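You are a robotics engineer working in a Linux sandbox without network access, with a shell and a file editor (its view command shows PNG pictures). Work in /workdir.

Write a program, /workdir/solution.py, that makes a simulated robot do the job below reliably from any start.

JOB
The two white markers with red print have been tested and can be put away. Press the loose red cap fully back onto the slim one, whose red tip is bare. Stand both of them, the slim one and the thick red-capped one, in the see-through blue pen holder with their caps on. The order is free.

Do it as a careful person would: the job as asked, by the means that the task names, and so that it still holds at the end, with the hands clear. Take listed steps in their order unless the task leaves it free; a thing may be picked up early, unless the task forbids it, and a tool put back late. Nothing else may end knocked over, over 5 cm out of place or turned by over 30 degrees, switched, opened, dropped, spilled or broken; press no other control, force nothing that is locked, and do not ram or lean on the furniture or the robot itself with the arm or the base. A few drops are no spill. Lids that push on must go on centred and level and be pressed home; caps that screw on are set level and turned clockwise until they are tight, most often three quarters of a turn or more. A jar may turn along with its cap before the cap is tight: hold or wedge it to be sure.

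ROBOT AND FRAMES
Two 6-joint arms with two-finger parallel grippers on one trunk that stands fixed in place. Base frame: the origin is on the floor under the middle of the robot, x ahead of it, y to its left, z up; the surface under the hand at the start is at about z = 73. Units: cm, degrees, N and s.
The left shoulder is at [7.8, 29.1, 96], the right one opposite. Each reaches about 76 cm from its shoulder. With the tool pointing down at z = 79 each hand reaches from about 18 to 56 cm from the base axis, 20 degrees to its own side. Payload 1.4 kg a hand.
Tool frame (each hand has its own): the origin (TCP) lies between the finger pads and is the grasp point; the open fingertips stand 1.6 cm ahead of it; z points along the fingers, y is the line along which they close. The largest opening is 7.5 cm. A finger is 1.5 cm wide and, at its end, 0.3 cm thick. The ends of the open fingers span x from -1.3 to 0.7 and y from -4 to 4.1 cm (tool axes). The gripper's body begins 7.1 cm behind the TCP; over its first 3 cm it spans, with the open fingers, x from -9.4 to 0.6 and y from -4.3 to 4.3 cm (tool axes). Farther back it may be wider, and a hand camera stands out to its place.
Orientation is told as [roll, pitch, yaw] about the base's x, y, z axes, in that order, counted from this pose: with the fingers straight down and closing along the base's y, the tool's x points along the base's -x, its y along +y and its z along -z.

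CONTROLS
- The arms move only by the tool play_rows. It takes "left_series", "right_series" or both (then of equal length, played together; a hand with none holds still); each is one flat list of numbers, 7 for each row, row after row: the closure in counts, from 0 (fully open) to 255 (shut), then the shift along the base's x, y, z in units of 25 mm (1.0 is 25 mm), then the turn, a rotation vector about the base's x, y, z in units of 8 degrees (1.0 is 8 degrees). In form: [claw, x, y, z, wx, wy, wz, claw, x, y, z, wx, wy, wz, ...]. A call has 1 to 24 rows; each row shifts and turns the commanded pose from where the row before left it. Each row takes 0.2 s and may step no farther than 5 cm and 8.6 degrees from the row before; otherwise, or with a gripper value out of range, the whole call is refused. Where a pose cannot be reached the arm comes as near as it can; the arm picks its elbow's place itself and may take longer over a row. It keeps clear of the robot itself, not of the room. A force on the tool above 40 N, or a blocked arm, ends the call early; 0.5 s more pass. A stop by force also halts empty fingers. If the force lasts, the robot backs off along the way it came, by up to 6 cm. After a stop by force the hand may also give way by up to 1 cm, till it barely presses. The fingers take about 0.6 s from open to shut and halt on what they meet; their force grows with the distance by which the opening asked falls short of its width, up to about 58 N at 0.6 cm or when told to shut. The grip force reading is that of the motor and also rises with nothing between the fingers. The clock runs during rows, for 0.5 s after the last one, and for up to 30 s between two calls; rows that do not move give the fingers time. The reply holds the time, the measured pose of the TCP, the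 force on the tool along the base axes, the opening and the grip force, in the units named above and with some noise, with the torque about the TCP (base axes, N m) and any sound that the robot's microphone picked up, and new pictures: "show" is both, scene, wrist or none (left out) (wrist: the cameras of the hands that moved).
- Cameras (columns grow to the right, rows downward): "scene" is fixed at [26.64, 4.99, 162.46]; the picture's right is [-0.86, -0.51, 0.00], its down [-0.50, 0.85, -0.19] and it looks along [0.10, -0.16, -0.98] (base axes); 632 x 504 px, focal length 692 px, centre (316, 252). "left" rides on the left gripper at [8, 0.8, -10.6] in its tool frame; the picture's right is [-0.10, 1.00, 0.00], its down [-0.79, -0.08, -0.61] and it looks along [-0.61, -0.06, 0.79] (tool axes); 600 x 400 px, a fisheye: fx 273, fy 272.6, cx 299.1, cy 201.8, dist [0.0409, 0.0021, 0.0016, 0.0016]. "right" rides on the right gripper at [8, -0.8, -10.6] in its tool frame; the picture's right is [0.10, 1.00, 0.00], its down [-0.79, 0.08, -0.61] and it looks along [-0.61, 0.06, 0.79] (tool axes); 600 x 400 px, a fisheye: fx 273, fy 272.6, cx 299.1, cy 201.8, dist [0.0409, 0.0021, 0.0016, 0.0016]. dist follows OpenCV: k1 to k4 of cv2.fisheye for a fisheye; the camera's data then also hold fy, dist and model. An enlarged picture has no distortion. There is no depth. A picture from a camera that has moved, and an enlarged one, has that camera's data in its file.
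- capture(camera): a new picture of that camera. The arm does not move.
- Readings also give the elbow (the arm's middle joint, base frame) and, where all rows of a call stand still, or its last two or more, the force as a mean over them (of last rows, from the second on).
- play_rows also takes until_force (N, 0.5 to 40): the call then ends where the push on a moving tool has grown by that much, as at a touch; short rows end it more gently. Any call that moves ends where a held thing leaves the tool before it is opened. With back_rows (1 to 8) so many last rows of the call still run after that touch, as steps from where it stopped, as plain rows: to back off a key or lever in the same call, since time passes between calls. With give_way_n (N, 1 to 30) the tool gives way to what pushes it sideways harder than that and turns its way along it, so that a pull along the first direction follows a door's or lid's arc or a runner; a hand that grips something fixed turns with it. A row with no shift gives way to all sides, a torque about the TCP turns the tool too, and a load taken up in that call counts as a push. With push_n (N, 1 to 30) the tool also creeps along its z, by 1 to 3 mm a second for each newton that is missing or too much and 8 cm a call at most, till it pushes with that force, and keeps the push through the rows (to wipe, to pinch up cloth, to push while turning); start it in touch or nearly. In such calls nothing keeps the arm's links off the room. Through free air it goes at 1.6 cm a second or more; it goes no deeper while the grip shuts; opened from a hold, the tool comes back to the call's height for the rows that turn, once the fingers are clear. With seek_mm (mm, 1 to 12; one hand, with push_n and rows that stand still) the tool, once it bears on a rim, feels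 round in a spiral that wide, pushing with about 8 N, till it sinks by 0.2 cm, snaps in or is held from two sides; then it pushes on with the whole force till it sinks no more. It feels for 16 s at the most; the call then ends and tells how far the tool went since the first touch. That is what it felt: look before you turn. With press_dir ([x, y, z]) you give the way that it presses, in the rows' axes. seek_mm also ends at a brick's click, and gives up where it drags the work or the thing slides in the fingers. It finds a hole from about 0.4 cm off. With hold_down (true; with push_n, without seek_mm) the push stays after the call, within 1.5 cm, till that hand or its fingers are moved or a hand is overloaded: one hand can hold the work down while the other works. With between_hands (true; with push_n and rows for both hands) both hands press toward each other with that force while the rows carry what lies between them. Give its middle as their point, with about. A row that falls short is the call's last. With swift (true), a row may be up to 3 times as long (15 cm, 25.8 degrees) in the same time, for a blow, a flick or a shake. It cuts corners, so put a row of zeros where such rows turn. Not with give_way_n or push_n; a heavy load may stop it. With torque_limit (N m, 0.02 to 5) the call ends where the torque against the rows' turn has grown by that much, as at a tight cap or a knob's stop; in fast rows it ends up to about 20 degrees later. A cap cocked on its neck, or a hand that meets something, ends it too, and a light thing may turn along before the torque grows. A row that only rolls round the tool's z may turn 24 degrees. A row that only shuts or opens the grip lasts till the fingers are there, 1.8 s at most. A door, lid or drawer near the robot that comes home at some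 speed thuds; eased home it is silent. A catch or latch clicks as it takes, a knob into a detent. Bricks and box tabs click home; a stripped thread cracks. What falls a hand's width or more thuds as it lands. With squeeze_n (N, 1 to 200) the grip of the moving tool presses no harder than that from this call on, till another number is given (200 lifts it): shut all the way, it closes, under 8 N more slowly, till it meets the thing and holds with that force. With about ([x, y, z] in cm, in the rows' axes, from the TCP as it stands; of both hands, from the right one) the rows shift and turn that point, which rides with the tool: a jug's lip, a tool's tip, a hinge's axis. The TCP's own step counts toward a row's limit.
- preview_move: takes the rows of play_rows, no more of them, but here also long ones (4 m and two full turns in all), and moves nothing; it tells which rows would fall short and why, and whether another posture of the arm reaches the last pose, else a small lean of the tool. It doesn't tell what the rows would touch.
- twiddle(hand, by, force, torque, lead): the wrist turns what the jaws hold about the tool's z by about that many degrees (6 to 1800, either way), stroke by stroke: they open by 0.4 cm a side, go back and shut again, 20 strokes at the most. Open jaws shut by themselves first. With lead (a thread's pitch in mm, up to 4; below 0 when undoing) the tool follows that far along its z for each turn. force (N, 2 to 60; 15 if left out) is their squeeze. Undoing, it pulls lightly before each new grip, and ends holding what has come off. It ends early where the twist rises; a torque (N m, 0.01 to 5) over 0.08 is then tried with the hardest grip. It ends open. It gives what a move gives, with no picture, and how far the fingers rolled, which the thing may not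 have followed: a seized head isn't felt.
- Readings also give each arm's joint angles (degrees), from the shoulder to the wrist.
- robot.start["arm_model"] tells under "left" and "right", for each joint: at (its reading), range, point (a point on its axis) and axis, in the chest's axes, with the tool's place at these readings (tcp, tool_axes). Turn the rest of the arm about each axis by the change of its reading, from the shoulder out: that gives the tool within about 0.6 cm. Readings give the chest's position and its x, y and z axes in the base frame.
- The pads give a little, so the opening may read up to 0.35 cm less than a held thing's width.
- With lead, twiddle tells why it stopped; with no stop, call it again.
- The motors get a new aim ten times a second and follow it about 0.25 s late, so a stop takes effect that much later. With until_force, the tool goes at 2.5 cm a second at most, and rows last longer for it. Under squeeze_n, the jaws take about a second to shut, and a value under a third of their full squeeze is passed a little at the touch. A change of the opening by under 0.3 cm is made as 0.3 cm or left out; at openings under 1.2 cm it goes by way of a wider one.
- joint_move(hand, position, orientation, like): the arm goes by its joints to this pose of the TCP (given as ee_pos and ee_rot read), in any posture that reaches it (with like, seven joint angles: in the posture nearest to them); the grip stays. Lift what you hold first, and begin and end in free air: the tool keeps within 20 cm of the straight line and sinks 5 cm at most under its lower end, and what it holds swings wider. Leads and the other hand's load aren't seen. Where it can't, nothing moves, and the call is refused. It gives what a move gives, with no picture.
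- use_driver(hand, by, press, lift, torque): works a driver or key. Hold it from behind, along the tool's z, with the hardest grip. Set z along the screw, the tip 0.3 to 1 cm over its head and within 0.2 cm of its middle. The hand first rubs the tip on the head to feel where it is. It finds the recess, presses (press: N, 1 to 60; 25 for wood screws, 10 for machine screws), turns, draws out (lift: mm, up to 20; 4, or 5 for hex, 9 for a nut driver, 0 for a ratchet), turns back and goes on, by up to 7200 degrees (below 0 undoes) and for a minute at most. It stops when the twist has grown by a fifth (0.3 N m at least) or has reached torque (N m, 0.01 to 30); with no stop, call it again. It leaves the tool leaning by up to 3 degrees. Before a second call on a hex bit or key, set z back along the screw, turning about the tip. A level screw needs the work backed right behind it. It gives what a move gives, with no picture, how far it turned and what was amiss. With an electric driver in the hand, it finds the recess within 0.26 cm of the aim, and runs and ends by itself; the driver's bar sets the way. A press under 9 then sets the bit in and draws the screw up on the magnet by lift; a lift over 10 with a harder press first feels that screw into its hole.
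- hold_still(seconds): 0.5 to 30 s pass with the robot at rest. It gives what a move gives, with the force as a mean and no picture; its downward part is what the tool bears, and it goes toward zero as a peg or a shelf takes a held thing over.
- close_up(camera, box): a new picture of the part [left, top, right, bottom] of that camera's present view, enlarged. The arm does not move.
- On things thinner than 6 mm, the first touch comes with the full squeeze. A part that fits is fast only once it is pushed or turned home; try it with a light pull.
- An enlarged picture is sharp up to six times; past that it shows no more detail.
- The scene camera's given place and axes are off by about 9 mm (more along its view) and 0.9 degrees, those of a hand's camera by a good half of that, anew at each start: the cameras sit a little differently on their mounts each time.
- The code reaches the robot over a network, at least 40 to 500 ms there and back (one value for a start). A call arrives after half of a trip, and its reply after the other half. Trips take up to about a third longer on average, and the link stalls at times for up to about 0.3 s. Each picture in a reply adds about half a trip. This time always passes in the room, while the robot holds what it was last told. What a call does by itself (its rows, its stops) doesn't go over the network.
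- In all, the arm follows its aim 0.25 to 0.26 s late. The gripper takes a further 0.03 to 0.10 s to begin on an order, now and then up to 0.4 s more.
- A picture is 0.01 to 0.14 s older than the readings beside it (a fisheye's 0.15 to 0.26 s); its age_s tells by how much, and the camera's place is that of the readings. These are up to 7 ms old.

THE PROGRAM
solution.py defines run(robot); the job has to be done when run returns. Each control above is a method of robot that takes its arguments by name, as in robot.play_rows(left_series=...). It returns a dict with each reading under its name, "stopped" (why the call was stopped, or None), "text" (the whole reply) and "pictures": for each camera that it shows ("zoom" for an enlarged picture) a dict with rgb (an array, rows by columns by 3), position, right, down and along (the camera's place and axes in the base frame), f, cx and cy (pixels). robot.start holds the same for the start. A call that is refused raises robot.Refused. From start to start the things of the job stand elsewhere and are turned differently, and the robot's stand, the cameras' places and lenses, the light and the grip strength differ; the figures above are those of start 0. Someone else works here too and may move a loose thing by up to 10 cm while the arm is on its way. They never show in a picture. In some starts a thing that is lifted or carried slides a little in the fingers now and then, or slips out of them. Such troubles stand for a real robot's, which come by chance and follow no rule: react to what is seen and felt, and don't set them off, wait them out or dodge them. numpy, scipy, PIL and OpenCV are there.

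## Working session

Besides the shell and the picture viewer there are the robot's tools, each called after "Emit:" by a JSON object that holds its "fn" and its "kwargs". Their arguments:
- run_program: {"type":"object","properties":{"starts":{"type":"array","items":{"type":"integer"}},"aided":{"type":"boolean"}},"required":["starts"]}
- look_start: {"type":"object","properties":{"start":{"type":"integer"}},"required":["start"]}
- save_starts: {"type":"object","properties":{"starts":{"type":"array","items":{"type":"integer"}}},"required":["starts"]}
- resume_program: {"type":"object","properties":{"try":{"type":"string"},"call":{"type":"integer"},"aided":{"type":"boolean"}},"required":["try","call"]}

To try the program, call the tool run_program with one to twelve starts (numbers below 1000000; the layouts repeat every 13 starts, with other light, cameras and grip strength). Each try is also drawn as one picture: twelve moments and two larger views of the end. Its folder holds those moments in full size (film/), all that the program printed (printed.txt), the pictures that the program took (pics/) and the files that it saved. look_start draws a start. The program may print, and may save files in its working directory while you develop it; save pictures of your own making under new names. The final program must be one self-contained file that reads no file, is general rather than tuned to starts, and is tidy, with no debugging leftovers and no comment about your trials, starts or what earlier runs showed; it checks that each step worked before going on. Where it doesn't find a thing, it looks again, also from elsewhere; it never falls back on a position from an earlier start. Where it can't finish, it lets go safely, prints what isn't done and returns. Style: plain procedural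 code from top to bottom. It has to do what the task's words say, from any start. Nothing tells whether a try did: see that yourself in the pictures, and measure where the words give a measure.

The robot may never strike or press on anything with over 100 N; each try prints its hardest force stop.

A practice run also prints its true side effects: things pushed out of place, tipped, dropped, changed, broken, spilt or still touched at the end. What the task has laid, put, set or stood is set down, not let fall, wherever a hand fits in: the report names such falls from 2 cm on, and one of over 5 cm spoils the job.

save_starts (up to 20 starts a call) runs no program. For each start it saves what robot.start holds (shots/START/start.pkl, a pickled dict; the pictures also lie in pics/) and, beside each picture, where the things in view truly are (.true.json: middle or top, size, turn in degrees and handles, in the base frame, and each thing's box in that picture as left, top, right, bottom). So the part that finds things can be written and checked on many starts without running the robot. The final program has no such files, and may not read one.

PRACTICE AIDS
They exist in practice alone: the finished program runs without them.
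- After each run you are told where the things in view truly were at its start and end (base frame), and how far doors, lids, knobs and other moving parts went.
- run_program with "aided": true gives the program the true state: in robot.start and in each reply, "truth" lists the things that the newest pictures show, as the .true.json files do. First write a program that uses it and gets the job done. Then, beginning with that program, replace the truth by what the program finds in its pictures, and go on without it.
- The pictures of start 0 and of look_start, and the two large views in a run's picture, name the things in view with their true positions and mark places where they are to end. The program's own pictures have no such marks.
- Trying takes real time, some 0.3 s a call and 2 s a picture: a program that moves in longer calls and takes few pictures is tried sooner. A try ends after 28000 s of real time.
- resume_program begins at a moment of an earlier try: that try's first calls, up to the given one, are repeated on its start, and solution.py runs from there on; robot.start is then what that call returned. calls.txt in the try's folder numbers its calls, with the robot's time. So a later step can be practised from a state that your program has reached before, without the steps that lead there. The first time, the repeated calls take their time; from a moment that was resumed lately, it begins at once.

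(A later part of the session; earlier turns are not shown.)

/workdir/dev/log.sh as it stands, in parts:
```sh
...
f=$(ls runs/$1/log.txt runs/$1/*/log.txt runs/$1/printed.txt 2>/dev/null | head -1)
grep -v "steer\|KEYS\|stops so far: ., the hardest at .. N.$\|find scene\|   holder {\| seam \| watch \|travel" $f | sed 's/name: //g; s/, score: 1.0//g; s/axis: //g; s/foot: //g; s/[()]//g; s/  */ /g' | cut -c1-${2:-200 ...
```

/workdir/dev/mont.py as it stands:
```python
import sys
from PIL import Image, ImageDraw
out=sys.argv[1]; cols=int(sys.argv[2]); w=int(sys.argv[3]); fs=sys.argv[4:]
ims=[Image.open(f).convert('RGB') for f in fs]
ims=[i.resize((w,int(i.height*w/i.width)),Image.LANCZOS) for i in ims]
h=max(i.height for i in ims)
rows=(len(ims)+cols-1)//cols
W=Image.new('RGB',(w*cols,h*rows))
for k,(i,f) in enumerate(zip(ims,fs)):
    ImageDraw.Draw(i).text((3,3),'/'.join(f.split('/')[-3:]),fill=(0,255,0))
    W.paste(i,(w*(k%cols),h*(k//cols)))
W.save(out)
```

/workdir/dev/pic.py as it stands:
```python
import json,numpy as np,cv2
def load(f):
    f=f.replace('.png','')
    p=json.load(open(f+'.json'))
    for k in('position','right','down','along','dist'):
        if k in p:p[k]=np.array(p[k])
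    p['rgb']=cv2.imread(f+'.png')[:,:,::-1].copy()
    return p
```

```bash
cd /workdir && f=$(ls runs/041_start738/log.txt runs/041_start738/*/log.txt 2>/dev/null | head -1); echo $f; grep -v "steer\|KEYS\|stops so far\|travel\| seam " $f | sed 's/name: //g; s/, score: 1.0//g; s/axis: //g; s/foot: //g; s/[()]//g; s/  */ /g' | cut -c1-230 | tail -150
```

```text
runs/041_start738/log.txt
[235|197] press 14 [ 0.13 0.19 -0.26] F [-3.9, -0.7, 15.6] R [27.51 5.4 80.86]
[236|198] press 21 [ 0.16 0.25 -0.34] F [-3.2, 0.6, 24.2] R [27.55 5.42 80.85]
[245|203] seat cap mid [27.09 6.22 84.02] axis [ 0.02 -0.04 1. ] score 0.63 9.17
[245|203] handover [0.44, [29.34, -2.9 , 87.71], [1., 0., 0.]] {slim, [11.26, 0. , 4.91], [-0.94, 0. , -0.34]}
[249|205] grip right {slim, [-7.4 , 0.06, 3.68], [ 0.94, 0. , -0.34], score: 0.58} -> {slim, [-7.63, 0.01, 3.71], [ 0.95, 0.01, -0.32], score: 0.53} gap 1.13
[253|207] offered slim mid [27.89 -2.16 86.88] axis [0.01 0.02 1. ] score 0.90 for giver slim mid [28.78 -1.85 86.24] axis [-0.01 0.02 1. ] score 0.53
[253|208] take over slim mid [27.9 -2. 86.86] axis [0.03 0.01 1. ] score 0.74 at [28.83 6.73 94.51]
[256|210] take over slim mid [27.83 -2.1 86.8 ] axis [0.03 0.01 1. ] score 0.72 at [27.86 2.73 93.52]
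[257|212] take over slim mid [27.86 -2.16 86.86] axis [0.03 0.01 1. ] score 0.68 at [27.9 0.18 92.77]
[261|215] off 0.22
[262|216] gap 1.39
[265|219] grip left {slim, [11.26, 0. , 4.91], [-0.94, 0. , -0.34]} -> {slim, [11.15, 0.04, 4.84], [-0.94, 0. , -0.34], score: 0.57} gap 1.39
[271|223] holder {top: [54.38, -8.95, 83.31], spin: 331.69, score: 0.98, [-0., -0., 1.]}
[271|223] SURVEY [54.24 -9.02 83.9 ] []
[271|223] insertion left 1.91, [-0.59, 2.39, 0. ], [0.91, 0.42, 0. ]
[271|223] lookouts [3.72, [ 49.65, -18.66, 98.27], [ 35.71, -9.86, 104.42]]
[274|225] grip left {slim, [11.15, 0.04, 4.84], [-0.94, 0. , -0.34], score: 0.57} -> {slim, [11.15, 0.03, 4.8 ], [-0.94, 0.01, -0.33], score: 0.49} gap 1.39
[277|227] watch {top: [54.1 , -9.49, 83.27], spin: 330.60, score: 0.98, [0.02, 0.02, 1. ]} slim mid [54.62 -5.81 97.79] axis [-0.05 0.01 1. ] score 0.43 own slim mid [53.74 -6.15 98.68] axis [-0. -0. 1.] score 0.49
[280|229] watch {top: [ 54.43, -10.29, 83.37], spin: 329.633, [0.01, 0.01, 1. ]} slim mid [53.71 -6.9 98.19] axis [ 0. -0.01 1. ] score 0.68 own slim mid [53.74 -6.17 98.69] axis [-0. -0. 1.] score 0.49
[280|229] offset [1.18 1.09 7.53] resid [-0.01 -0.08 -0. 0.08] tilts [-3.11 1.16] lean [-3.34 -0.92 0. ]
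[280|229] part 1
[285|233] watch {top: [ 54.52, -10.24, 83.38], spin: 330.01, score: 0.95, [0.01, 0.01, 1. ]} slim mid [53.12 -8.07 91.86] axis [0.05 0. 1. ] score 0.60 own slim mid [52.99 -7.24 92.37] axis [0.05 0.02 1. ] score 0.49
[285|233] enter miss [1.18 1.09 7.53] surprise [-0.26 -0.14 -0.34]
[291|239] rim -1.96
[300|248] floor -0.56
[304|252] in holder right 0.95 slim mid [54.18 -7.88 79.68] axis [0.03 0. 1. ] score 0.97 0.01 0.09
[310|256] holder {top: [54.41, -8.95, 83.22], spin: 331.730, [-0., -0., 1.]}
[310|257] find scene rough 0.29 thick mid [ 62.87 -27.45 73.85] axis [-0.97 -0.25 0. ] score 0.08
[310|258] find scene rough 0.2 thick mid [ 63.08 -23.96 73.85] axis [ 0.93 -0.38 0. ] score 0.11
[310|259] find scene rough 0.3 thick mid [ 63.25 -25.47 79.92] axis [0. 0. 1.] score 0.24
[310|260] find scene rough 0.3 thick mid [ 57.95 -26.92 79.92] axis [0. 0. 1.] score 0.25
[310|261] find scene rough 0.32 slim mid [ 63.1 -27.86 73.65] axis [-0.97 -0.25 0. ] score 0.25
[310|262] find scene rough 0.22 slim mid [ 63.35 -23.91 73.65] axis [ 0.92 -0.39 0. ] score 0.12
[310|263] find scene rough 0.36 slim mid [ 64.15 -25.23 79.8 ] axis [0. 0. 1.] score 0.22
[310|264] find scene rough 0.35 slim mid [ 58.36 -27.64 79.8 ] axis [0. 0. 1.] score 0.64
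[310|264] SURVEY [54.24 -9.02 83.9 ] [slim mid [ 58.36 -27.64 79.8 ] axis [0. 0. 1.] score 0.64]
[310|266] holder {top: [54.39, -8.95, 83.29], spin: 331.840, [-0., -0., 1.]}
[310|267] find scene rough 0.37 slim mid [ 62.45 -26.75 73.65] axis [-0.92 -0.39 0. ] score 0.23
[310|268] find scene rough 0.36 slim mid [ 65.93 -25.33 73.65] axis [-0.93 -0.38 0. ] score 0.23
[310|269] find scene rough 0.22 slim mid [ 63.38 -23.88 73.65] axis [ 0.92 -0.39 0. ] score 0.12
[310|270] find scene rough 0.41 slim mid [ 58.37 -27.66 79.8 ] axis [0. 0. 1.] score 0.64
[310|271] find scene rough 0.35 slim mid [ 64.17 -25.23 79.8 ] axis [0. 0. 1.] score 0.21
[310|272] find scene rough 0.35 slim mid [ 63.04 -25.18 79.8 ] axis [0. 0. 1.] score 0.26
[310|273] find scene rough 0.33 slim mid [ 57.92 -27.19 79.8 ] axis [0. 0. 1.] score 0.33
[310|273] SURVEY [54.24 -9.02 83.9 ] [slim mid [ 58.37 -27.66 79.8 ] axis [0. 0. 1.] score 0.64]
[310|273] take slim None easy None
[310|273] FAILED store_marker slim,
[310|275] holder {top: [54.39, -8.95, 83.29], spin: 331.820, [-0., -0., 1.]}
[310|276] find scene rough 0.36 slim mid [ 62.54 -26.85 73.65] axis [-0.92 -0.39 0. ] score 0.22
[310|277] find scene rough 0.21 slim mid [ 63.36 -23.89 73.65] axis [ 0.92 -0.39 0. ] score 0.12
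[310|278] find scene rough 0.42 slim mid [ 58.35 -27.63 79.8 ] axis [0. 0. 1.] score 0.64
[310|279] find scene rough 0.36 slim mid [ 64.17 -25.22 79.8 ] axis [0. 0. 1.] score 0.22
[310|280] find scene rough 0.32 slim mid [ 57.87 -27.12 79.8 ] axis [0. 0. 1.] score 0.33
[310|280] SURVEY [54.24 -9.02 83.9 ] [slim mid [ 58.35 -27.63 79.8 ] axis [0. 0. 1.] score 0.64]
[310|280] take slim None easy None
[310|280] FAILED store_marker slim,
[310|282] holder {top: [54.4 , -8.95, 83.29], spin: 331.830, [-0., -0., 1.]}
[310|283] find scene rough 0.37 slim mid [ 62.46 -26.75 73.65] axis [-0.92 -0.39 0. ] score 0.23
[310|284] find scene rough 0.22 slim mid [ 63.36 -23.9 73.65] axis [ 0.92 -0.38 0. ] score 0.12
[310|285] find scene rough 0.41 slim mid [ 58.37 -27.66 79.8 ] axis [0. 0. 1.] score 0.64
[310|286] find scene rough 0.36 slim mid [ 64.12 -25.24 79.8 ] axis [0. 0. 1.] score 0.22
[310|287] find scene rough 0.35 slim mid [ 63.05 -25.17 79.8 ] axis [0. 0. 1.] score 0.26
[327|290] find right rough 0.37 slim mid [ 68.09 -26.06 73.65] axis [ 0.84 -0.54 0. ] score 0.13
[327|291] find right rough 0.37 slim mid [60.93 24.66 73.65] axis [-0.97 -0.24 0. ] score 0.26
[327|292] find right rough 0.31 slim mid [ 65.7 -29.75 73.65] axis [-1. 0.04 0. ] score 0.16
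[327|293] find right rough 0.3 slim mid [64.62 25.56 73.65] axis [1. 0.06 0. ] score 0.31
[327|294] find right rough 0.23 slim mid [ 58.07 -28.64 79.8 ] axis [0. 0. 1.] score 0.11
[327|295] find right rough 0.23 slim mid [ 57.34 -28.54 79.8 ] axis [0. 0. 1.] score 0.12
[327|296] find right rough 0.21 slim mid [52.28 11.56 79.8 ] axis [0. 0. 1.] score 0.14
[335|300] find left rough 0.21 slim mid [ 61.21 -24.76 79.8 ] axis [0. 0. 1.] score 0.15
[335|301] find left rough 0.2 slim mid [ 59.61 -22.53 79.8 ] axis [0. 0. 1.] score 0.15
[341|305] find right rough 0.3 slim mid [63.04 24.99 73.65] axis [-0.64 -0.77 0. ] score 0.36
[341|306] find right rough 0.27 slim mid [ 59.24 -23.96 73.65] axis [0.97 0.22 0. ] score 0.25
[341|307] find right rough 0.24 slim mid [ 68.23 -25.5 73.65] axis [-0.9 0.44 0. ] score 0.10
[341|308] mistaken slim mid [68.47 -2.93 78.18] axis [-0.01 0. 1. ] score 0.34
[341|309] find right rough 0.24 slim mid [58.74 20.42 79.8 ] axis [0. 0. 1.] score 0.22
[354|316] find right rough 0.38 slim mid [61.92 25.7 73.65] axis [-0.97 -0.24 0. ] score 0.26
[354|317] find right rough 0.28 slim mid [ 65.06 -26.54 73.65] axis [-0.88 -0.47 0. ] score 0.20
[354|318] find right rough 0.28 slim mid [ 67.8 -25.38 73.65] axis [ 0.71 -0.71 0. ] score 0.11
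[354|319] find right rough 0.25 slim mid [ 65.79 -30.08 73.65] axis [-0.99 0.13 0. ] score 0.13
[354|320] find right rough 0.28 slim mid [51.98 6.19 79.8 ] axis [0. 0. 1.] score 0.20
[354|321] find right rough 0.23 slim mid [55.42 13.17 79.8 ] axis [0. 0. 1.] score 0.16
[354|322] find right rough 0.21 slim mid [52.57 7.28 79.8 ] axis [0. 0. 1.] score 0.16
[365|326] SURVEY [54.24 -9.02 83.9 ] [slim mid [ 58.37 -27.66 79.8 ] axis [0. 0. 1.] score 0.64]
[365|326] take slim None easy None
[365|326] FAILED store_marker slim,
[365|328] holder {top: [54.4 , -8.95, 83.28], spin: 331.850, [-0., -0., 1.]}
[365|329] find scene rough 0.32 slim mid [ 63.1 -27.86 73.65] axis [-0.97 -0.25 0. ] score 0.25
[365|330] find scene rough 0.22 slim mid [ 63.35 -23.88 73.65] axis [ 0.92 -0.39 0. ] score 0.12
[365|331] find scene rough 0.36 slim mid [ 64.21 -25.21 79.8 ] axis [0. 0. 1.] score 0.22
[365|332] find scene rough 0.35 slim mid [ 58.35 -27.64 79.8 ] axis [0. 0. 1.] score 0.64
[369|335] find right rough 0.36 slim mid [60.96 24.6 73.65] axis [-0.98 -0.22 0. ] score 0.28
[369|336] find right rough 0.33 slim mid [ 68.79 -25.99 73.65] axis [ 0.83 -0.55 0. ] score 0.13
[369|337] find right rough 0.3 slim mid [64.86 25.51 73.65] axis [1. 0.06 0. ] score 0.31
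[369|338] find right rough 0.3 slim mid [ 65.1 -28.05 73.65] axis [-0.97 -0.24 0. ] score 0.34
[369|339] find right rough 0.22 slim mid [ 57.72 -28.54 79.8 ] axis [0. 0. 1.] score 0.11
[369|340] find right rough 0.21 slim mid [ 58.06 -28.7 79.8 ] axis [0. 0. 1.] score 0.12
[369|341] find right rough 0.2 slim mid [49.79 11.39 79.8 ] axis [0. 0. 1.] score 0.16
[377|345] find left rough 0.21 slim mid [ 61.3 -24.79 79.8 ] axis [0. 0. 1.] score 0.14
[377|346] find left rough 0.21 slim mid [ 59.59 -22.45 79.8 ] axis [0. 0. 1.] score 0.14
[383|350] find right rough 0.26 slim mid [ 59.25 -23.98 73.65] axis [0.97 0.22 0. ] score 0.25
[383|351] find right rough 0.22 slim mid [ 69.29 -26.66 73.65] axis [-0.75 0.66 0. ] score 0.16
[383|352] mistaken slim mid [68. -3.01 78.25] axis [-0.02 -0. 1. ] score 0.32
[395|359] find right rough 0.38 slim mid [61.99 25.7 73.65] axis [-0.97 -0.23 0. ] score 0.27
[395|360] find right rough 0.31 slim mid [ 65.16 -26.86 73.65] axis [-0.9 -0.43 0. ] score 0.21
[395|361] find right rough 0.26 slim mid [ 65.75 -29.94 73.65] axis [-0.99 0.1 0. ] score 0.13
[395|362] find right rough 0.23 slim mid [ 64.35 -25.67 73.65] axis [ 0.92 -0.38 0. ] score 0.14
[395|363] find right rough 0.28 slim mid [52.08 6.42 79.8 ] axis [0. 0. 1.] score 0.21
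[395|364] find right rough 0.23 slim mid [55.52 13.32 79.8 ] axis [0. 0. 1.] score 0.16
[395|365] find right rough 0.22 slim mid [55.38 12.91 79.8 ] axis [0. 0. 1.] score 0.15
[395|366] find right rough 0.2 slim mid [ 57.98 -23.25 79.8 ] axis [0. 0. 1.] score 0.11
[406|370] SURVEY [54.24 -9.02 83.9 ] [slim mid [ 58.35 -27.64 79.8 ] axis [0. 0. 1.] score 0.64]
[406|370] take slim None easy None
[406|370] FAILED store_marker slim,
[406|372] holder {top: [54.4 , -8.95, 83.29], spin: 331.830, [-0., -0., 1.]}
[406|373] find scene rough 0.31 slim mid [ 63.1 -27.86 73.65] axis [-0.97 -0.25 0. ] score 0.24
[406|374] find scene rough 0.23 slim mid [ 63.35 -23.9 73.65] axis [ 0.92 -0.39 0. ] score 0.12
[406|375] find scene rough 0.36 slim mid [ 64.13 -25.24 79.8 ] axis [0. 0. 1.] score 0.21
[406|376] find scene rough 0.36 slim mid [ 57.86 -27.12 79.8 ] axis [0. 0. 1.] score 0.33
[410|379] find right rough 0.36 slim mid [60.9 24.64 73.65] axis [-0.98 -0.22 0. ] score 0.27
[410|380] find right rough 0.35 slim mid [ 68.83 -26.03 73.65] axis [ 0.85 -0.52 0. ] score 0.11
[410|381] find right rough 0.3 slim mid [64.74 25.55 73.65] axis [1. 0.06 0. ] score 0.32
[410|382] find right rough 0.29 slim mid [ 64.98 -28.05 73.65] axis [-0.97 -0.23 0. ] score 0.34
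[410|383] find right rough 0.22 slim mid [ 57.7 -28.53 79.8 ] axis [0. 0. 1.] score 0.11
[410|384] find right rough 0.22 slim mid [ 58.06 -28.66 79.8 ] axis [0. 0. 1.] score 0.11
[410|385] find right rough 0.22 slim mid [52.48 11.83 79.8 ] axis [0. 0. 1.] score 0.14
[418|389] find left rough 0.21 slim mid [ 63.56 -28.05 79.8 ] axis [0. 0. 1.] score 0.15
[423|393] find right rough 0.28 slim mid [ 58.7 -24.07 73.65] axis [0.97 0.23 0. ] score 0.26
[423|394] mistaken slim mid [68.33 -3.02 78.23] axis [-0.02 -0. 1. ] score 0.33
[435|401] find right rough 0.38 slim mid [61.88 25.66 73.65] axis [-0.97 -0.23 0. ] score 0.27
[435|402] find right rough 0.29 slim mid [ 65.13 -26.66 73.65] axis [-0.89 -0.45 0. ] score 0.21
[435|403] find right rough 0.26 slim mid [ 65.73 -29.94 73.65] axis [-0.99 0.1 0. ] score 0.13
[435|404] find right rough 0.28 slim mid [51.96 6.31 79.8 ] axis [0. 0. 1.] score 0.19
[435|405] find right rough 0.23 slim mid [55.5 13.31 79.8 ] axis [0. 0. 1.] score 0.16
[435|406] find right rough 0.22 slim mid [55.34 12.89 79.8 ] axis [0. 0. 1.] score 0.15
[446|410] SURVEY [54.24 -9.02 83.9 ] []
[446|412] in holder scene 0.97 slim mid [54.1 -6.55 79.52] axis [-0. -0.01 1. ] score 0.89 -0.15 0.02
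[446|412] FALLEN IN slim [-0.59 2.39 0. ]
[446|414] holder {top: [54.4 , -8.95, 83.28], spin: 331.840, [-0., -0., 1.]}
[446|415] find scene rough 0.29 thick mid [ 62.86 -27.44 73.85] axis [-0.97 -0.25 0. ] score 0.08
[446|416] find scene rough 0.21 thick mid [ 63.12 -23.95 73.85] axis [ 0.92 -0.4 0. ] score 0.11
[446|417] find scene rough 0.3 thick mid [ 63.4 -25.49 79.92] axis [0. 0. 1.] score 0.25
[446|418] find scene rough 0.3 thick mid [ 58.01 -26.95 79.92] axis [0. 0. 1.] score 0.26
[446|419] find scene rough 0.28 thick mid [ 62.97 -25.59 79.92] axis [0. 0. 1.] score 0.23
[446|420] find scene rough 0.31 slim mid [ 63.1 -27.86 73.65] axis [-0.97 -0.25 0. ] score 0.24
[446|421] find scene rough 0.21 slim mid [ 63.32 -23.92 73.65] axis [ 0.92 -0.38 0. ] score 0.12
[446|422] find scene rough 0.36 slim mid [ 64.3 -25.22 79.8 ] axis [0. 0. 1.] score 0.22
[446|423] find scene rough 0.35 slim mid [ 58.36 -27.65 79.8 ] axis [0. 0. 1.] score 0.64
[446|424] find scene rough 0.32 slim mid [ 62.51 -25.36 79.8 ] axis [0. 0. 1.] score 0.25
[446|424] SURVEY [54.24 -9.02 83.9 ] [slim mid [ 58.36 -27.65 79.8 ] axis [0. 0. 1.] score 0.64]
```

```bash
cd /workdir && ls runs/041_start738 | head -20; ls runs/041_start738 | grep -c fit_; ls runs/041_start738 | grep fit_ | tail -8; ls runs/041_start738/pics | tail -8; cat src/b_vision.py
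```

```text
arg_001.pkl
arg_002.pkl
arg_003.pkl
arg_004.pkl
arg_005.pkl
arg_006.pkl
arg_007.pkl
arg_008.pkl
arg_009.pkl
arg_010.pkl
arg_011.pkl
arg_012.pkl
arg_013.pkl
arg_014.pkl
arg_015.pkl
arg_016.pkl
arg_017.pkl
arg_018.pkl
arg_019.pkl
arg_020.pkl
218
fit_211_thick.jpg
fit_212_thick.jpg
fit_213_slim.jpg
fit_214_slim.jpg
fit_215_slim.jpg
fit_216_slim.jpg
fit_217_thick.jpg
fit_218_slim.jpg
458_zoom.json
458_zoom.png
459_zoom.json
459_zoom.png
460_zoom.json
460_zoom.png
461_zoom.json
461_zoom.png


# ---------------------------------------------------------------- pictures

def camera_axes(view):
    return np.array([view["right"], view["down"], view["along"]], float)


def project(view, points):
    c = (np.asarray(points, float) - view["position"]) @ camera_axes(view).T
    x, y, z = c[..., 0], c[..., 1], c[..., 2]
    if view.get("model") == "fisheye":
        r = np.hypot(x, y) + 1e-9
        t = np.arctan2(r, z)
        k, t2 = view["dist"], t * t
        scale = t * (1 + t2 * (k[0] + t2 * (k[1] + t2 * (k[2] + t2 * k[3])))) / r
    else:
        scale = 1 / np.maximum(z, 1e-3)
    return np.stack([view["cx"] + view["f"] * scale * x, view["cy"] + view.get("fy", view["f"]) * scale * y], -1)


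def on_plane(view, pixel, height):
    """Where the ray through a pixel meets the level plane at that height; None if it does not."""
    x, y = (pixel[0] - view["cx"]) / view["f"], (pixel[1] - view["cy"]) / view.get("fy", view["f"])
    ray = np.array([x, y, 1.0])
    if view.get("model") == "fisheye":
        r = np.hypot(x, y) + 1e-9
        t = r
        for _ in range(5):
            t = r / np.polyval([*view["dist"][::-1], 1], t * t)
        ray = np.array([x / r * np.sin(t), y / r * np.sin(t), np.cos(t)])
    ray = unit(ray @ camera_axes(view))
    if ray[2] > -0.2:
        return None
    return view["position"] + ray * (height - view["position"][2]) / ray[2]


def in_picture(view, points, border=0):
    pixels = project(view, points)
    size = np.array(view["rgb"].shape[1::-1])
    return np.all((pixels >= border) & (pixels <= size - 1 - border), -1)


def make_view(picture):
    """A picture with its maps: kind (red, pale, either), tone (brightness, two hues), blue and wood."""
    view = dict(picture, position=np.array(picture["position"], float), blurred={})
    r, g, b = cv2.split(cv2.GaussianBlur(picture["rgb"].astype(np.float32), (0, 0), 0.6))
    wood = (b < 0.6 * g) & (r > 0.95 * g) & (r < 1.75 * g) & (r > 25)
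    level = float(np.median(r[wood])) if wood.mean() > 0.03 else 90.0
    red = ramp((r - g - 0.6 * np.maximum(g - b, 0) - 1.8 * np.maximum(b - g, 0)) / (r + 12), 0.12, 0.34)
    pale = ramp(np.minimum(b, r * 1.25) / (np.maximum(r, b / 1.25) + 5), 0.45, 0.75) * ramp(g / level, 0.35, 0.7)
    pale *= (1 - red) * ramp(r / (g + 5), 1.65, 1.35)
    teal = ramp((b - r) / (b + 25), 0.05, 0.17) * ramp((g - r) / (b + 25), 0.02, 0.1) * ramp(g / (b + 1), 0.55, 0.68)
    view["kind"] = np.dstack([red, pale, np.minimum(red + pale, 1)])
    view["tone"] = np.dstack([np.log(r + g + 25), 1.5 * np.log((b + 20) / (g + 20)), 1.5 * np.log((r + 20) / (g + 20))])
    view["blue"] = teal
    view["wood"] = wood.astype(np.float32)
    view["level"] = level
    return view


def pixel_size(view, point):
    """Centimetres to a pixel at that point."""
    offset = point - view["position"]
    if view.get("model") == "fisheye":
        return np.linalg.norm(offset) / view["f"]
    return abs(offset @ view["along"]) / view["f"]


def sample(view, maps, points, blur):
    """The values of these maps at points in space, blurred by so many pixels."""
    step = int(np.clip(np.round(2 * np.log2(max(blur, 0.1))), -2, 9))
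    pixels = project(view, points).astype(np.float32)
    values = []
    for name in maps:
        if (name, step) not in view["blurred"]:
            view["blurred"][name, step] = cv2.GaussianBlur(view[name].astype(np.float32), (0, 0), 2 ** (step / 2))
        values.append(cv2.remap(view["blurred"][name, step], pixels[..., 0], pixels[..., 1], cv2.INTER_LINEAR,
                                borderMode=cv2.BORDER_REPLICATE))
    return values


def level_grid(xs, ys, height):
    x, y = np.meshgrid(xs, ys, indexing="ij")
    return np.dstack([x, y, np.full(x.shape, height)])


def optimise(score, spread, bands, first, prior=0.004):
    """Maximise score(offsets, band) by narrowing a cloud of guesses, band by band."""
    rng = np.random.default_rng(0)
    spread = np.asarray(spread, float)
    n = len(spread)
    mean, root = np.zeros(n), np.eye(n)
    for i, band in enumerate(bands):
        for j in range(7 if i < len(bands) - 1 else 11):
            z = mean + rng.standard_normal((first if i + j == 0 else 220, n)) @ root.T
            z[0] = mean
            best = z[np.argsort(prior * np.sum(z * z, 1) - score(z * spread, band))[:24]]
            offsets = best - (mean if i + j else best[:6].mean(0))
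            covariance = offsets.T @ offsets / len(best)
            if i + j:
                covariance = 0.75 * covariance + 0.25 * root @ root.T
            mean, root = best[:12 if i + j else 6].mean(0), np.linalg.cholesky(covariance + 1e-8 * np.eye(n))
        root = root * 1.5
    return mean * spread, float(score(mean[None] * spread, bands[-1])[0])


def mount_error(view, pose):
    """How far a hand's camera sits from its given place, in the tool frame, by where it sees the dark open fingers."""
    edge = np.concatenate([a + (b - a) * (np.arange(8)[:, None] + 0.5) / 8 for a, b in zip(FINGER, FINGER[1:])])
    ways, mirror = np.repeat(np.diff(FINGER, axis=0), 8, 0), np.array([1, -1, 1])
    points = pose[0] + np.r_[edge, edge * mirror] @ pose[1].T
    outward = unit(np.cross(points - view["position"], np.r_[ways, -ways * mirror] @ pose[1].T))
    pixel = pixel_size(view, pose[0])

    def contrast(x, band):
        shifted = points - (x @ pose[1].T)[:, None]
        outer, inner = (sample(view, ["rgb"], shifted + side * band * outward, 0.5 * band / pixel)[0].sum(-1)
                        for side in (1, -1))
        return np.mean((outer - inner) / (outer + inner + 30), 1)

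    error, score = optimise(contrast, [0.4] * 3, [0.4, 0.2, 0.1, 0.06], 800, 0.001)
    debug("mount", error, score)
    return error if score > 0.25 else np.zeros(3)


# ---------------------------------------------------------------- markers and the cap in a picture

def outline(name, spacing):
    """Probes on a shape's outline: s, radius, sideways part, part along the axis, colour, is a seam, weight."""
    pieces = SHAPES[name]
    probes = []
    for s0, s1, r0, r1, colour in pieces:
        n = max(1, int(round((s1 - s0) / spacing)))
        weight = (s1 - s0) / n * (2 if r0 < 0.2 else 1)
        for t in (np.arange(n) + 0.5) / n:
            probes += [(s0 + t * (s1 - s0), r0 + t * (r1 - r0), side, 0, colour, 0, weight) for side in (-1, 1)]
    rims = [(0.0, pieces[0][2], -1, pieces[0][4], 0), (pieces[-1][1], pieces[-1][3], 1, pieces[-1][4], 0)]
    if len(pieces) > 1:
        rims.append((pieces[-1][0], pieces[-1][2], -1, RED, 1))
    for s, radius, way, colour, seam in rims:
        weight = 0.35 if radius < 0.2 or name == "cap" else 0.7
        for a in np.radians([-40, -15, 15, 40]):
            probes.append((s, radius, np.sin(a), way * np.cos(a), colour, seam, weight))
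    return np.array(probes)


def outline_points(view, probes, feet, axes):
    """For each guess and each probe: the point on the outline as this camera sees it, and the way out there."""
    s, radius, side, end, _, seam = (probes[:, i][None, :, None] for i in range(6))
    axes = axes[:, None]
    centres = feet[:, None] + axes * s
    rays = unit(centres - view["position"])
    sideways = unit(np.cross(axes, rays))
    away = np.where((seam > 0) | (end * np.sum(axes * rays, -1, keepdims=True) > 0), 1, -1)
    points = centres + radius * (side * sideways + np.abs(end) * away * np.cross(axes, sideways))
    flat = np.where(end == 0, 1, np.abs(np.sum(axes * rays, -1, keepdims=True)))
    return points, unit(flat * side * sideways + end * np.cross(rays, sideways))


def outline_scores(view, probes, feet, axes, band):
    """For each guess and each probe: is there an edge, with the thing's colour on its inner side?"""
    points, normals = outline_points(view, probes, feet, axes)
    pixel = pixel_size(view, points[0].mean(0))
    band = max(band, 1.2 * pixel)
    depth = np.minimum(band, np.maximum(probes[:, 1], 0.3 * np.abs(probes[:, 3])))[:, None]
    inner, inner_tone = sample(view, ("kind", "tone"), points - normals * depth, 0.5 * band / pixel)
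    outer, outer_tone = sample(view, ("kind", "tone"), points + normals * band, 0.5 * band / pixel)
    index, colour = np.arange(len(probes)), probes[:, 4].astype(int)
    inner, outer = inner[:, index, colour], outer[:, index, colour]
    step = np.maximum(np.linalg.norm(inner_tone - outer_tone, axis=-1) - 0.08, 0)
    edge = step / (step + 0.25) * np.where(colour == RED, 0.7 * inner, 0.35 + 0.55 * inner)
    return edge + (1 - edge) * np.maximum(inner - outer, 0)


def snap_to_edges(view, probes, placed, x, spread):
    """Refine the offsets x by least squares on the picture's nearest edges; spread is what was known before."""
    for _ in range(3):
        varied = x + np.r_[np.zeros((1, len(x))), np.diag(0.01 * spread)]
        points, normals = outline_points(view, probes, *placed(varied))
        pixel = pixel_size(view, points[0].mean(0))
        reach = max(0.13, 3 * pixel)
        steps = np.linspace(-reach, reach, 25)
        crossings = points[0][:, None] + normals[0][:, None] * steps[:, None]
        profile = sample(view, ["rgb"], crossings, 0.012 / pixel + 0.5)[0]
        slope = np.linalg.norm(np.gradient(profile, axis=1), axis=-1) * np.cos(steps / reach)
        peak = np.maximum(slope - 0.65 * slope.max(1, keepdims=True), 0) + 1e-9
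        misses = peak @ steps / peak.sum(1)
        trust = probes[:, 6] / probes[:, 6].sum() * outline_scores(view, probes, *placed(x[None]), 0.12)[0]
        # The last unknown is by how much all edges seem to lie too far out.
        slopes = np.c_[100 * np.sum((points[1:] - points[0]) * normals[0], -1).T, np.full(len(probes), 0.012)]
        before, step, noise = np.r_[x / (spread + 1e-9), 0], np.zeros(len(x) + 1), 0.015 + 0.4 * pixel
        for _ in range(5):
            weighted = slopes.T * (12 * trust / (noise ** 2 + 0.5 * (misses - slopes @ step) ** 2))
            step = np.linalg.solve(weighted @ slopes + np.eye(len(step)), weighted @ misses - before)
        x = x + step[:-1] * spread
    debug_edges(probes, misses - slopes[:, :-1] @ step[:-1], trust)
    return x


def fit_thing(view, guess, shift, swing, bands, normal=None, span=None, pivot=None):
    """Fit a shape to a picture, or only its part within span.

    shift: the spread of its place (cm) along its axis, along normal and square to both;
    swing: the spread of its axis (degrees) in the last two directions, about pivot. normal is level if left out."""
    debug_args(view, guess, shift, swing, bands, normal, span, pivot)
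    name, axis = guess["name"], guess["axis"]
    span = span or (0, LENGTH[name])
    probes = outline(name, (span[1] - span[0]) / 26)
    keep = (probes[:, 0] >= span[0]) & (probes[:, 0] <= span[1])
    shown = keep & in_picture(view, guess["foot"] + probes[:, :1] * axis, 3)
    if probes[shown, 6].sum() < 0.4 * probes[keep, 6].sum():
        return dict(guess, score=0.0)
    probes = probes[shown]
    weights = probes[:, 6] / probes[:, 6].sum()
    pivot = pivot or weights @ probes[:, 0]
    if normal is None:
        normal = [0, 1, 0] if stands(guess) else np.cross(UP, axis)
    directions, spread = frame(axis, normal).T, np.array([*shift, *swing], float)

    def placed(x):
        axes = unit(axis + np.radians(x[:, 3:]) @ directions[1:])
        return along(guess, pivot) + x[:, :3] @ directions - pivot * axes, axes

    def scores(x, band):
        return outline_scores(view, probes, *placed(x), band) @ weights

    x, score = optimise(scores, spread, bands, 1500 if max(shift) < 1 else 4000)
    snapped = snap_to_edges(view, probes, placed, x, spread)[None]
    feet, axes = placed(snapped if scores(snapped, bands[-1])[0] > 0.75 * score else x[None])
    debug_fit(view, [make_thing(name, feet[0], axes[0], score)], name)
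    return make_thing(name, feet[0], axes[0], score)


def fit_upright_marker(view, guess):
    """Fit a marker that hangs by its cap: first the red seam, then the white body, which may hardly stand out."""
    name, seam = guess["name"], SHAPES[guess["name"]][-1][0]
    normal = frame(guess["axis"], np.cross(UP, along(guess, seam) - view["position"]))[:, 1]
    cap = fit_thing(view, guess, [1.3, 1.6, 0.0], [1, 0], [0.8, 0.45, 0.25, 0.12], normal, (seam, seam + 1.5))
    axes = unit(guess["axis"] + np.radians(np.arange(-12, 12.1, 0.25))[:, None] * normal)
    feet, probes = along(cap, seam) - seam * axes, outline(name, 0.4)
    probes = probes[probes[:, 0] < seam]
    edges = outline_scores(view, probes, feet, axes, 0.12) @ probes[:, 6] / probes[:, 6].sum()
    # Unlike the clutter behind it, the body looks the same all along.
    spines = feet[:, None] + axes[:, None] * np.arange(0.5, seam - 0.3, 0.3)[:, None]
    tones = [sample(view, ["tone"], spines + d * normal, 0.06 / pixel_size(view, feet[0]))[0] for d in (-0.45, 0, 0.45)]
    clutter = ramp(np.linalg.norm(np.diff(tones, axis=2), axis=-1), 0.05, 0.3).mean((0, 2))
    best = np.argmax(edges - 0.5 * clutter)
    guess = make_thing(name, feet[best], axes[best])
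    marker = fit_thing(view, guess, [0.08, 0.06, 0.6], [0.4, 1], [0.12, 0.08], normal, (0, seam + 1.5), seam)
    debug("   seam", cap["score"], "body", marker["score"])
    return marker if cap["score"] > SEEN else dict(marker, score=0.0)


def mouth_first(view, cap):
    """The lying cap with its axis from the wider end, its mouth, to the closed one."""
    sideways = unit(np.cross(cap["axis"], middle(cap) - view["position"]))
    radii = np.linspace(0.45, 0.85, 41)
    widths = []
    for stations in (np.linspace(0.1, 0.25, 5), CAP_LENGTH - np.linspace(0.1, 0.25, 5)):
        crossings = [along(cap, stations[:, None, None]) + side * sideways * radii[:, None] for side in (-1, 1)]
        hues = [sample(view, ["tone"], points, 1)[0][..., 1:].mean(0) for points in crossings]
        widths.append(sum(radii[np.argmax(np.linalg.norm(np.gradient(hue, axis=0), axis=-1))] for hue in hues))
    debug("   widths", widths)
    return cap if widths[0] >= widths[1] else dict(cap, foot=along(cap, CAP_LENGTH), axis=-cap["axis"])


def clip_direction(view, cap):
    """The way from a standing cap's axis to its clip, whose top shows as a red speck with two sharp sides."""
    ring = heading(np.arange(0, 360, 3.0))
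    points = along(cap, 3.9) + np.linspace(0.65, 0.95, 9)[:, None, None] * ring
    red = sample(view, ["rgb"], points, 0.02 / pixel_size(view, cap["foot"]))[0] @ [1, -1, 0]
    slope = np.roll(red, -1, 1) - np.roll(red, 1, 1)
    return ring[np.argmax(np.maximum(np.minimum(np.roll(slope, 5, 1), -np.roll(slope, -5, 1)), 0).mean(0))]


def red_spots(view, height):
    """Places at that height where the picture shows something red, the largest first."""
    _, _, stats, centres = cv2.connectedComponentsWithStats((view["kind"][..., RED] > 0.55).astype(np.uint8))
    spots = []
    for i in 1 + np.argsort(-stats[1:, 4]):
        point = on_plane(view, centres[i], height)
        if point is not None and 12 < point[0] < 75 and abs(point[1]) < 50:
            if stats[i, 4] >= 2 and 0.06 < stats[i, 4] * pixel_size(view, point) ** 2 < 16:
                spots.append(point)
    return spots[:14]


def rough_guesses(view, name, standing):
    """Likely places of a thing on the desk, around the picture's red spots, the best first."""
    probes = outline(name, 0.7)
    weights = probes[:, 6] / probes[:, 6].sum()
    heights = np.arange(CAP_LENGTH / 2, LENGTH[name], 2.2) if standing else [RADIUS[name]]
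    guesses = []
    for spot in [spot for height in heights for spot in red_spots(view, DESK + height)]:
        if standing:
            feet = spot + level_grid(np.linspace(-1, 1, 9), np.linspace(-1, 1, 9), DESK - spot[2]).reshape(-1, 3)
            axes = np.tile(UP, (len(feet), 1))
        else:
            a, s, d = map(np.ravel, np.meshgrid(np.arange(0, 360, 5.0), np.arange(0.2, LENGTH[name], 0.6), [-0.2, 0.2]))
            axes = heading(a)
            feet = spot - axes * s[:, None] + heading(a + 90) * d[:, None]
        scores = outline_scores(view, probes, feet, axes, 0.4) @ weights
        best = int(np.argmax(scores))
        guesses.append(make_thing(name, feet[best], axes[best], float(scores[best])))
    distinct = []
    for guess in sorted(guesses, key=lambda g: -g["score"]):
        if all(np.linalg.norm(middle(guess) - middle(other)) > 1.5 for other in distinct):
            distinct.append(guess)
    return distinct


# ---------------------------------------------------------------- the holder and the free desk in a picture

def blue_spots(view):
    """Places where the picture shows much of the holder's blue, the bluest first."""
    grid = level_grid(np.arange(15, 80, 0.5), np.arange(-45, 45, 0.5), RIM - 2)
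    blue = sample(view, ["blue"], grid, 0.5)[0] * in_picture(view, grid)
    density = cv2.GaussianBlur(blue, (0, 0), 4)
    peaks = np.argwhere((density == cv2.dilate(density, np.ones((17, 17)))) & (density > 0.05))
    return [grid[i, j] + 2 * UP for i, j in sorted(peaks, key=lambda at: -density[tuple(at)])[:3]]


def cross_marks():
    """Points on the dividers' top edges, from the middle of the holder's rim."""
    spokes = [heading(a) * r for a in SPOKES for r in np.linspace(0.7, 3.8, 8)]
    return np.array(spokes + [heading(a + side) * SPOKE_LENGTH for a in SPOKES for side in (-8, -5, 5, 8)])


def blue_lines(view, pixel):
    """A map of thin bright lines in the picture's bluest part. Both are judged against the strongest that it shows."""
    def strongest(values, area):
        return np.sort(values, None)[-int(area / pixel ** 2)]

    r, g, b = cv2.split(cv2.GaussianBlur(view["rgb"].astype(np.float32), (0, 0), max(0.6, 0.04 / pixel)))
    teal = np.minimum(b - r, 1.6 * (g - r)) / (b + 25)
    blue = ramp(teal - np.clip(strongest(teal, 3) - 0.2, 0.02, 0.18), 0, 0.08)
    sheen = np.log(15 + np.minimum(np.minimum(b, 1.4 * g), 0.6 * b + 3 * np.maximum(b - r, 0)))
    disc = cv2.getStructuringElement(cv2.MORPH_ELLIPSE, (max(5, int(0.45 / pixel) | 1),) * 2)
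    lines = cv2.morphologyEx(sheen, cv2.MORPH_TOPHAT, disc) * cv2.dilate(blue, disc)
    lines = ramp(lines / max(strongest(lines, 1), 0.1), 0.08, 0.35)
    lines = np.maximum(lines - cv2.GaussianBlur(lines, (0, 0), 0.6 / pixel), 0)
    return np.pad(lines[1:-1, 1:-1], 1)


def fit_holder(view, centre, reach, doubt, known_spin=None):
    """The middle of the holder's rim, its turn and its axis, from the thin blue lines of the dividers' top edges.

    doubt: the spread of the camera's tilt (degrees)."""
    debug_args(view, centre, reach, doubt, known_spin)
    pixel, marks = pixel_size(view, centre), cross_marks()
    view = dict(view, lines=blue_lines(view, pixel), blurred={})

    def match(points, band):
        return np.tanh(2.5 * np.sqrt(band / 0.05) * sample(view, ["lines"], points, band / pixel)[0]).mean(1)

    offsets = np.arange(-reach, reach, 0.25)
    grid = level_grid(centre[0] + offsets, centre[1] + offsets, RIM).reshape(-1, 3)
    spins = np.arange(0, 90, 4.0) if known_spin is None else known_spin + np.arange(-12, 13, 4.0)
    scores = np.array([match(grid[:, None] + marks[:32] @ turn(UP, spin).T, 0.1) for spin in spins])
    starts, best = [], None
    for _ in range(3):
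        i, j = np.unravel_index(np.argmax(scores), scores.shape)
        starts += [(grid[j], spins[i] + quarter) for quarter in ((0, 90, 180, 270) if known_spin is None else [0])]
        scores[:, np.linalg.norm(grid - grid[j], axis=1) < 0.7] = 0
    for top, spin in starts:
        shifts = np.array([[1, 0, 0], [0, 1, 0], unit(top - view["position"])])

        def score(x, band):
            R = Rotation.from_rotvec(np.radians(x[:, 3:])).as_matrix() @ turn(UP, spin)
            points = (top + x[:, :3] @ shifts)[:, None] + marks @ R.transpose(0, 2, 1)
            return (match(points, band) + sample(view, ["lines"], points, 1.5 * band / pixel)[0].mean(1)) / 1.5

        x, value = optimise(score, [0.2, 0.2, 2, doubt, doubt, 3], [0.2, 0.1, 0.05], 800)
        if best is None or value > best["score"]:
            best = {"top": top + x[:3] @ shifts, "spin": spin + x[5], "score": value,
                    "axis": Rotation.from_rotvec(np.radians([x[3], x[4], 0])).apply(UP)}
    debug_fit(view, [best], "holder")
    return best


def free_desk(view, things):
    """For cells of half a centimetre, the distance to the nearest one that shows neither desk nor these things."""
    wood = view["wood"].copy()
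    for thing in things:
        a, b = project(view, ends(thing)).astype(int).tolist()
        cv2.line(wood, a, b, 1.0, int(3.4 / pixel_size(view, thing["foot"])))
    grid = level_grid(np.arange(0, 80, 0.5), np.arange(-50, 50, 0.5), DESK)
    bare = sample({**view, "wood": wood, "blurred": {}}, ["wood"], grid, 0.4 / pixel_size(view, grid[70, 100]))[0] > 0.5
    return 0.5 * cv2.distanceTransform((bare & in_picture(view, grid)).astype(np.uint8), cv2.DIST_L2, 5)
```

```bash
cd /workdir && python3 dev/mont.py /tmp/m.jpg 2 600 runs/041_start738/fit_216_slim.jpg runs/041_start738/fit_217_thick.jpg runs/041_start738/fit_215_slim.jpg runs/041_start738/fit_214_slim.jpg
```

```text
(no output)
```

View /tmp/m.jpg

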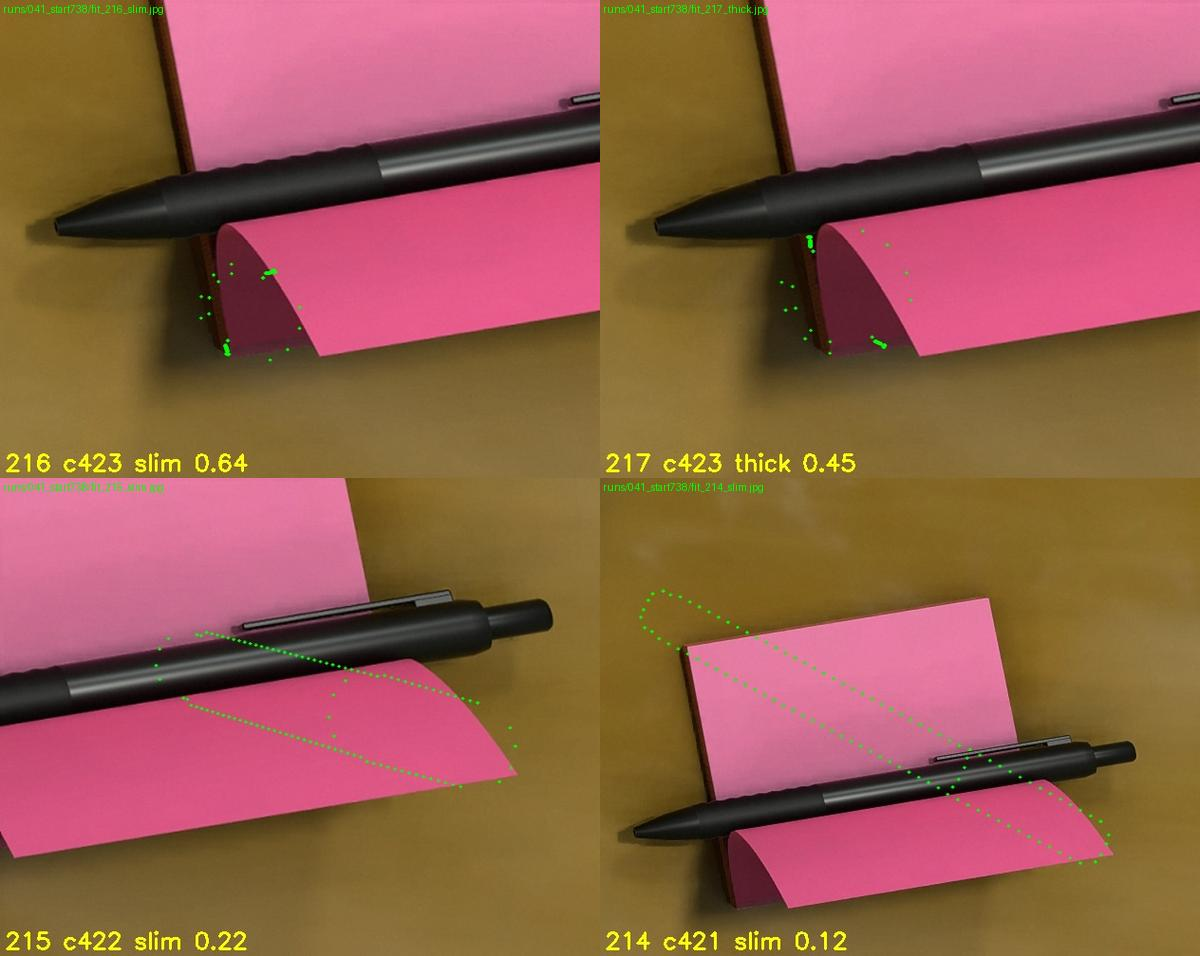

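```bash
cd /workdir && cat dev/refit.py; python3 - <<'E'
import pickle,numpy as np
for n in (215,216,217):
    a=pickle.load(open(f'runs/041_start738/arg_{n:03d}.pkl','rb'))
    g=a[4][0]; d=a[0]-g['foot']; print(n,a[0],g['foot'],g['axis'],np.degrees(np.arccos(d[2]/np.linalg.norm(d))),a[4][1:])
E
python3 - <<'E'
import json,glob
for f in sorted(glob.glob('/workdir/shots/*/pics/000_scene.json'))[:70]:
    j=json.load(open(f)); print(f.split('/')[3],[round(x) for x in j['position']],end=' | ')
E
```

```text
import sys,pickle,glob,os,json; sys.path.insert(0,'/workdir/dev')
exec(''.join(open(f'/workdir/src/{n}.py').read() for n in('a_base','dbg','b_vision')))
from pic import load
os.system('rm -rf /tmp/f; mkdir /tmp/f'); FITDIR[0]='/tmp/f/'
_c={}
def case(run,n):
    """view and args of fit n of a run"""
    d=glob.glob(f'/workdir/runs/{run}*')[0]
    pos,cx,f,chk,a=pickle.load(open(f'{d}/arg_{n:03d}.pkl','rb'))
    if d not in _c: _c[d]=[(j[:-5],json.load(open(j))) for j in sorted(glob.glob(d+'/pics/*.json')) if 'true' not in j]
    for p,j in _c[d]:
        if np.allclose(j['position'],pos,atol=2.0) and abs(j['f']-f)<0.5:
            v=load(p)
            if int(v['rgb'][::7,::7].astype(int).sum())==chk: return dict(make_view(v),position=pos),a
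    raise KeyError(n)
215 [ 34.29 -17.14 162.64] [ 63.89605436 -25.48183811  73.        ] [0. 0. 1.] 18.93899954908818 ([0.6, 0.5, 0.8], [2, 2], [0.4, 0.2, 0.1], None, None, None)
216 [ 34.29 -17.14 162.64] [ 58.9445562  -26.51797159  73.        ] [0. 0. 1.] 16.39730065689195 ([0.6, 0.5, 0.8], [2, 2], [0.4, 0.2, 0.1], None, None, None)
217 [ 34.29 -17.14 162.64] [ 60.07458373 -28.39931862  73.71012996] [-0.26996078  0.11752447  0.95567211] 17.55636309553029 ([0.3, 0.2, 0.8], [2, 2], [0.2, 0.1], None, None, None)
0 [27, 5, 162] | 1 [38, -3, 163] | 10 [24, -11, 162] | 1001 [23, 3, 162] | 1002 [22, 35, 165] | 1003 [2, 11, 157] | 1004 [65, 0, 192] | 1005 [70, -29, 191] | 1006 [29, -4, 170] | 1008 [36, 12, 163] | 1009 [34, 0, 162] | 1010 [11, -2, 160] | 1011 [57, 21, 171] | 1012 [50, 20, 168] | 1013 [10, 13, 168] | 1014 [53, 0, 197] | 1015 [18, 0, 160] | 1016 [43, 7, 161] | 1017 [8, 16, 158] | 1018 [28, 37, 166] | 1019 [49, 19, 158] | 1021 [50, 15, 197] | 1022 [43, 3, 162] | 1023 [22, 8, 169] | 1024 [3, 15, 167] | 1025 [21, -13, 162] | 1026 [49, 4, 162] | 1027 [29, -4, 163] | 1028 [62, 16, 158] | 1029 [23, 5, 163] | 1030 [13, -4, 161] | 1031 [52, 5, 170] | 1032 [58, -16, 160] | 1034 [41, -9, 163] | 1035 [50, -5, 161] | 1036 [35, 20, 170] | 1037 [24, 6, 172] | 1038 [4, -6, 158] | 1039 [42, -25, 161] | 1040 [11, -17, 159] | 1041 [45, -10, 162] | 1042 [6, -5, 159] | 1043 [12, 2, 197] | 11 [21, 5, 170] | 12 [34, -5, 163] | 13 [19, -10, 162] | 14 [55, 24, 167] | 15 [17, -4, 162] | 16 [26, 2, 163] | 17 [27, -14, 162] | 18 [31, -10, 163] | 2 [5, 10, 159] | 3 [14, 2, 162] | 4 [18, -14, 196] | 5 [62, -19, 158] | 7 [42, 6, 163] | 8 [24, 8, 170] | 9 [39, 26, 169] | 
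```

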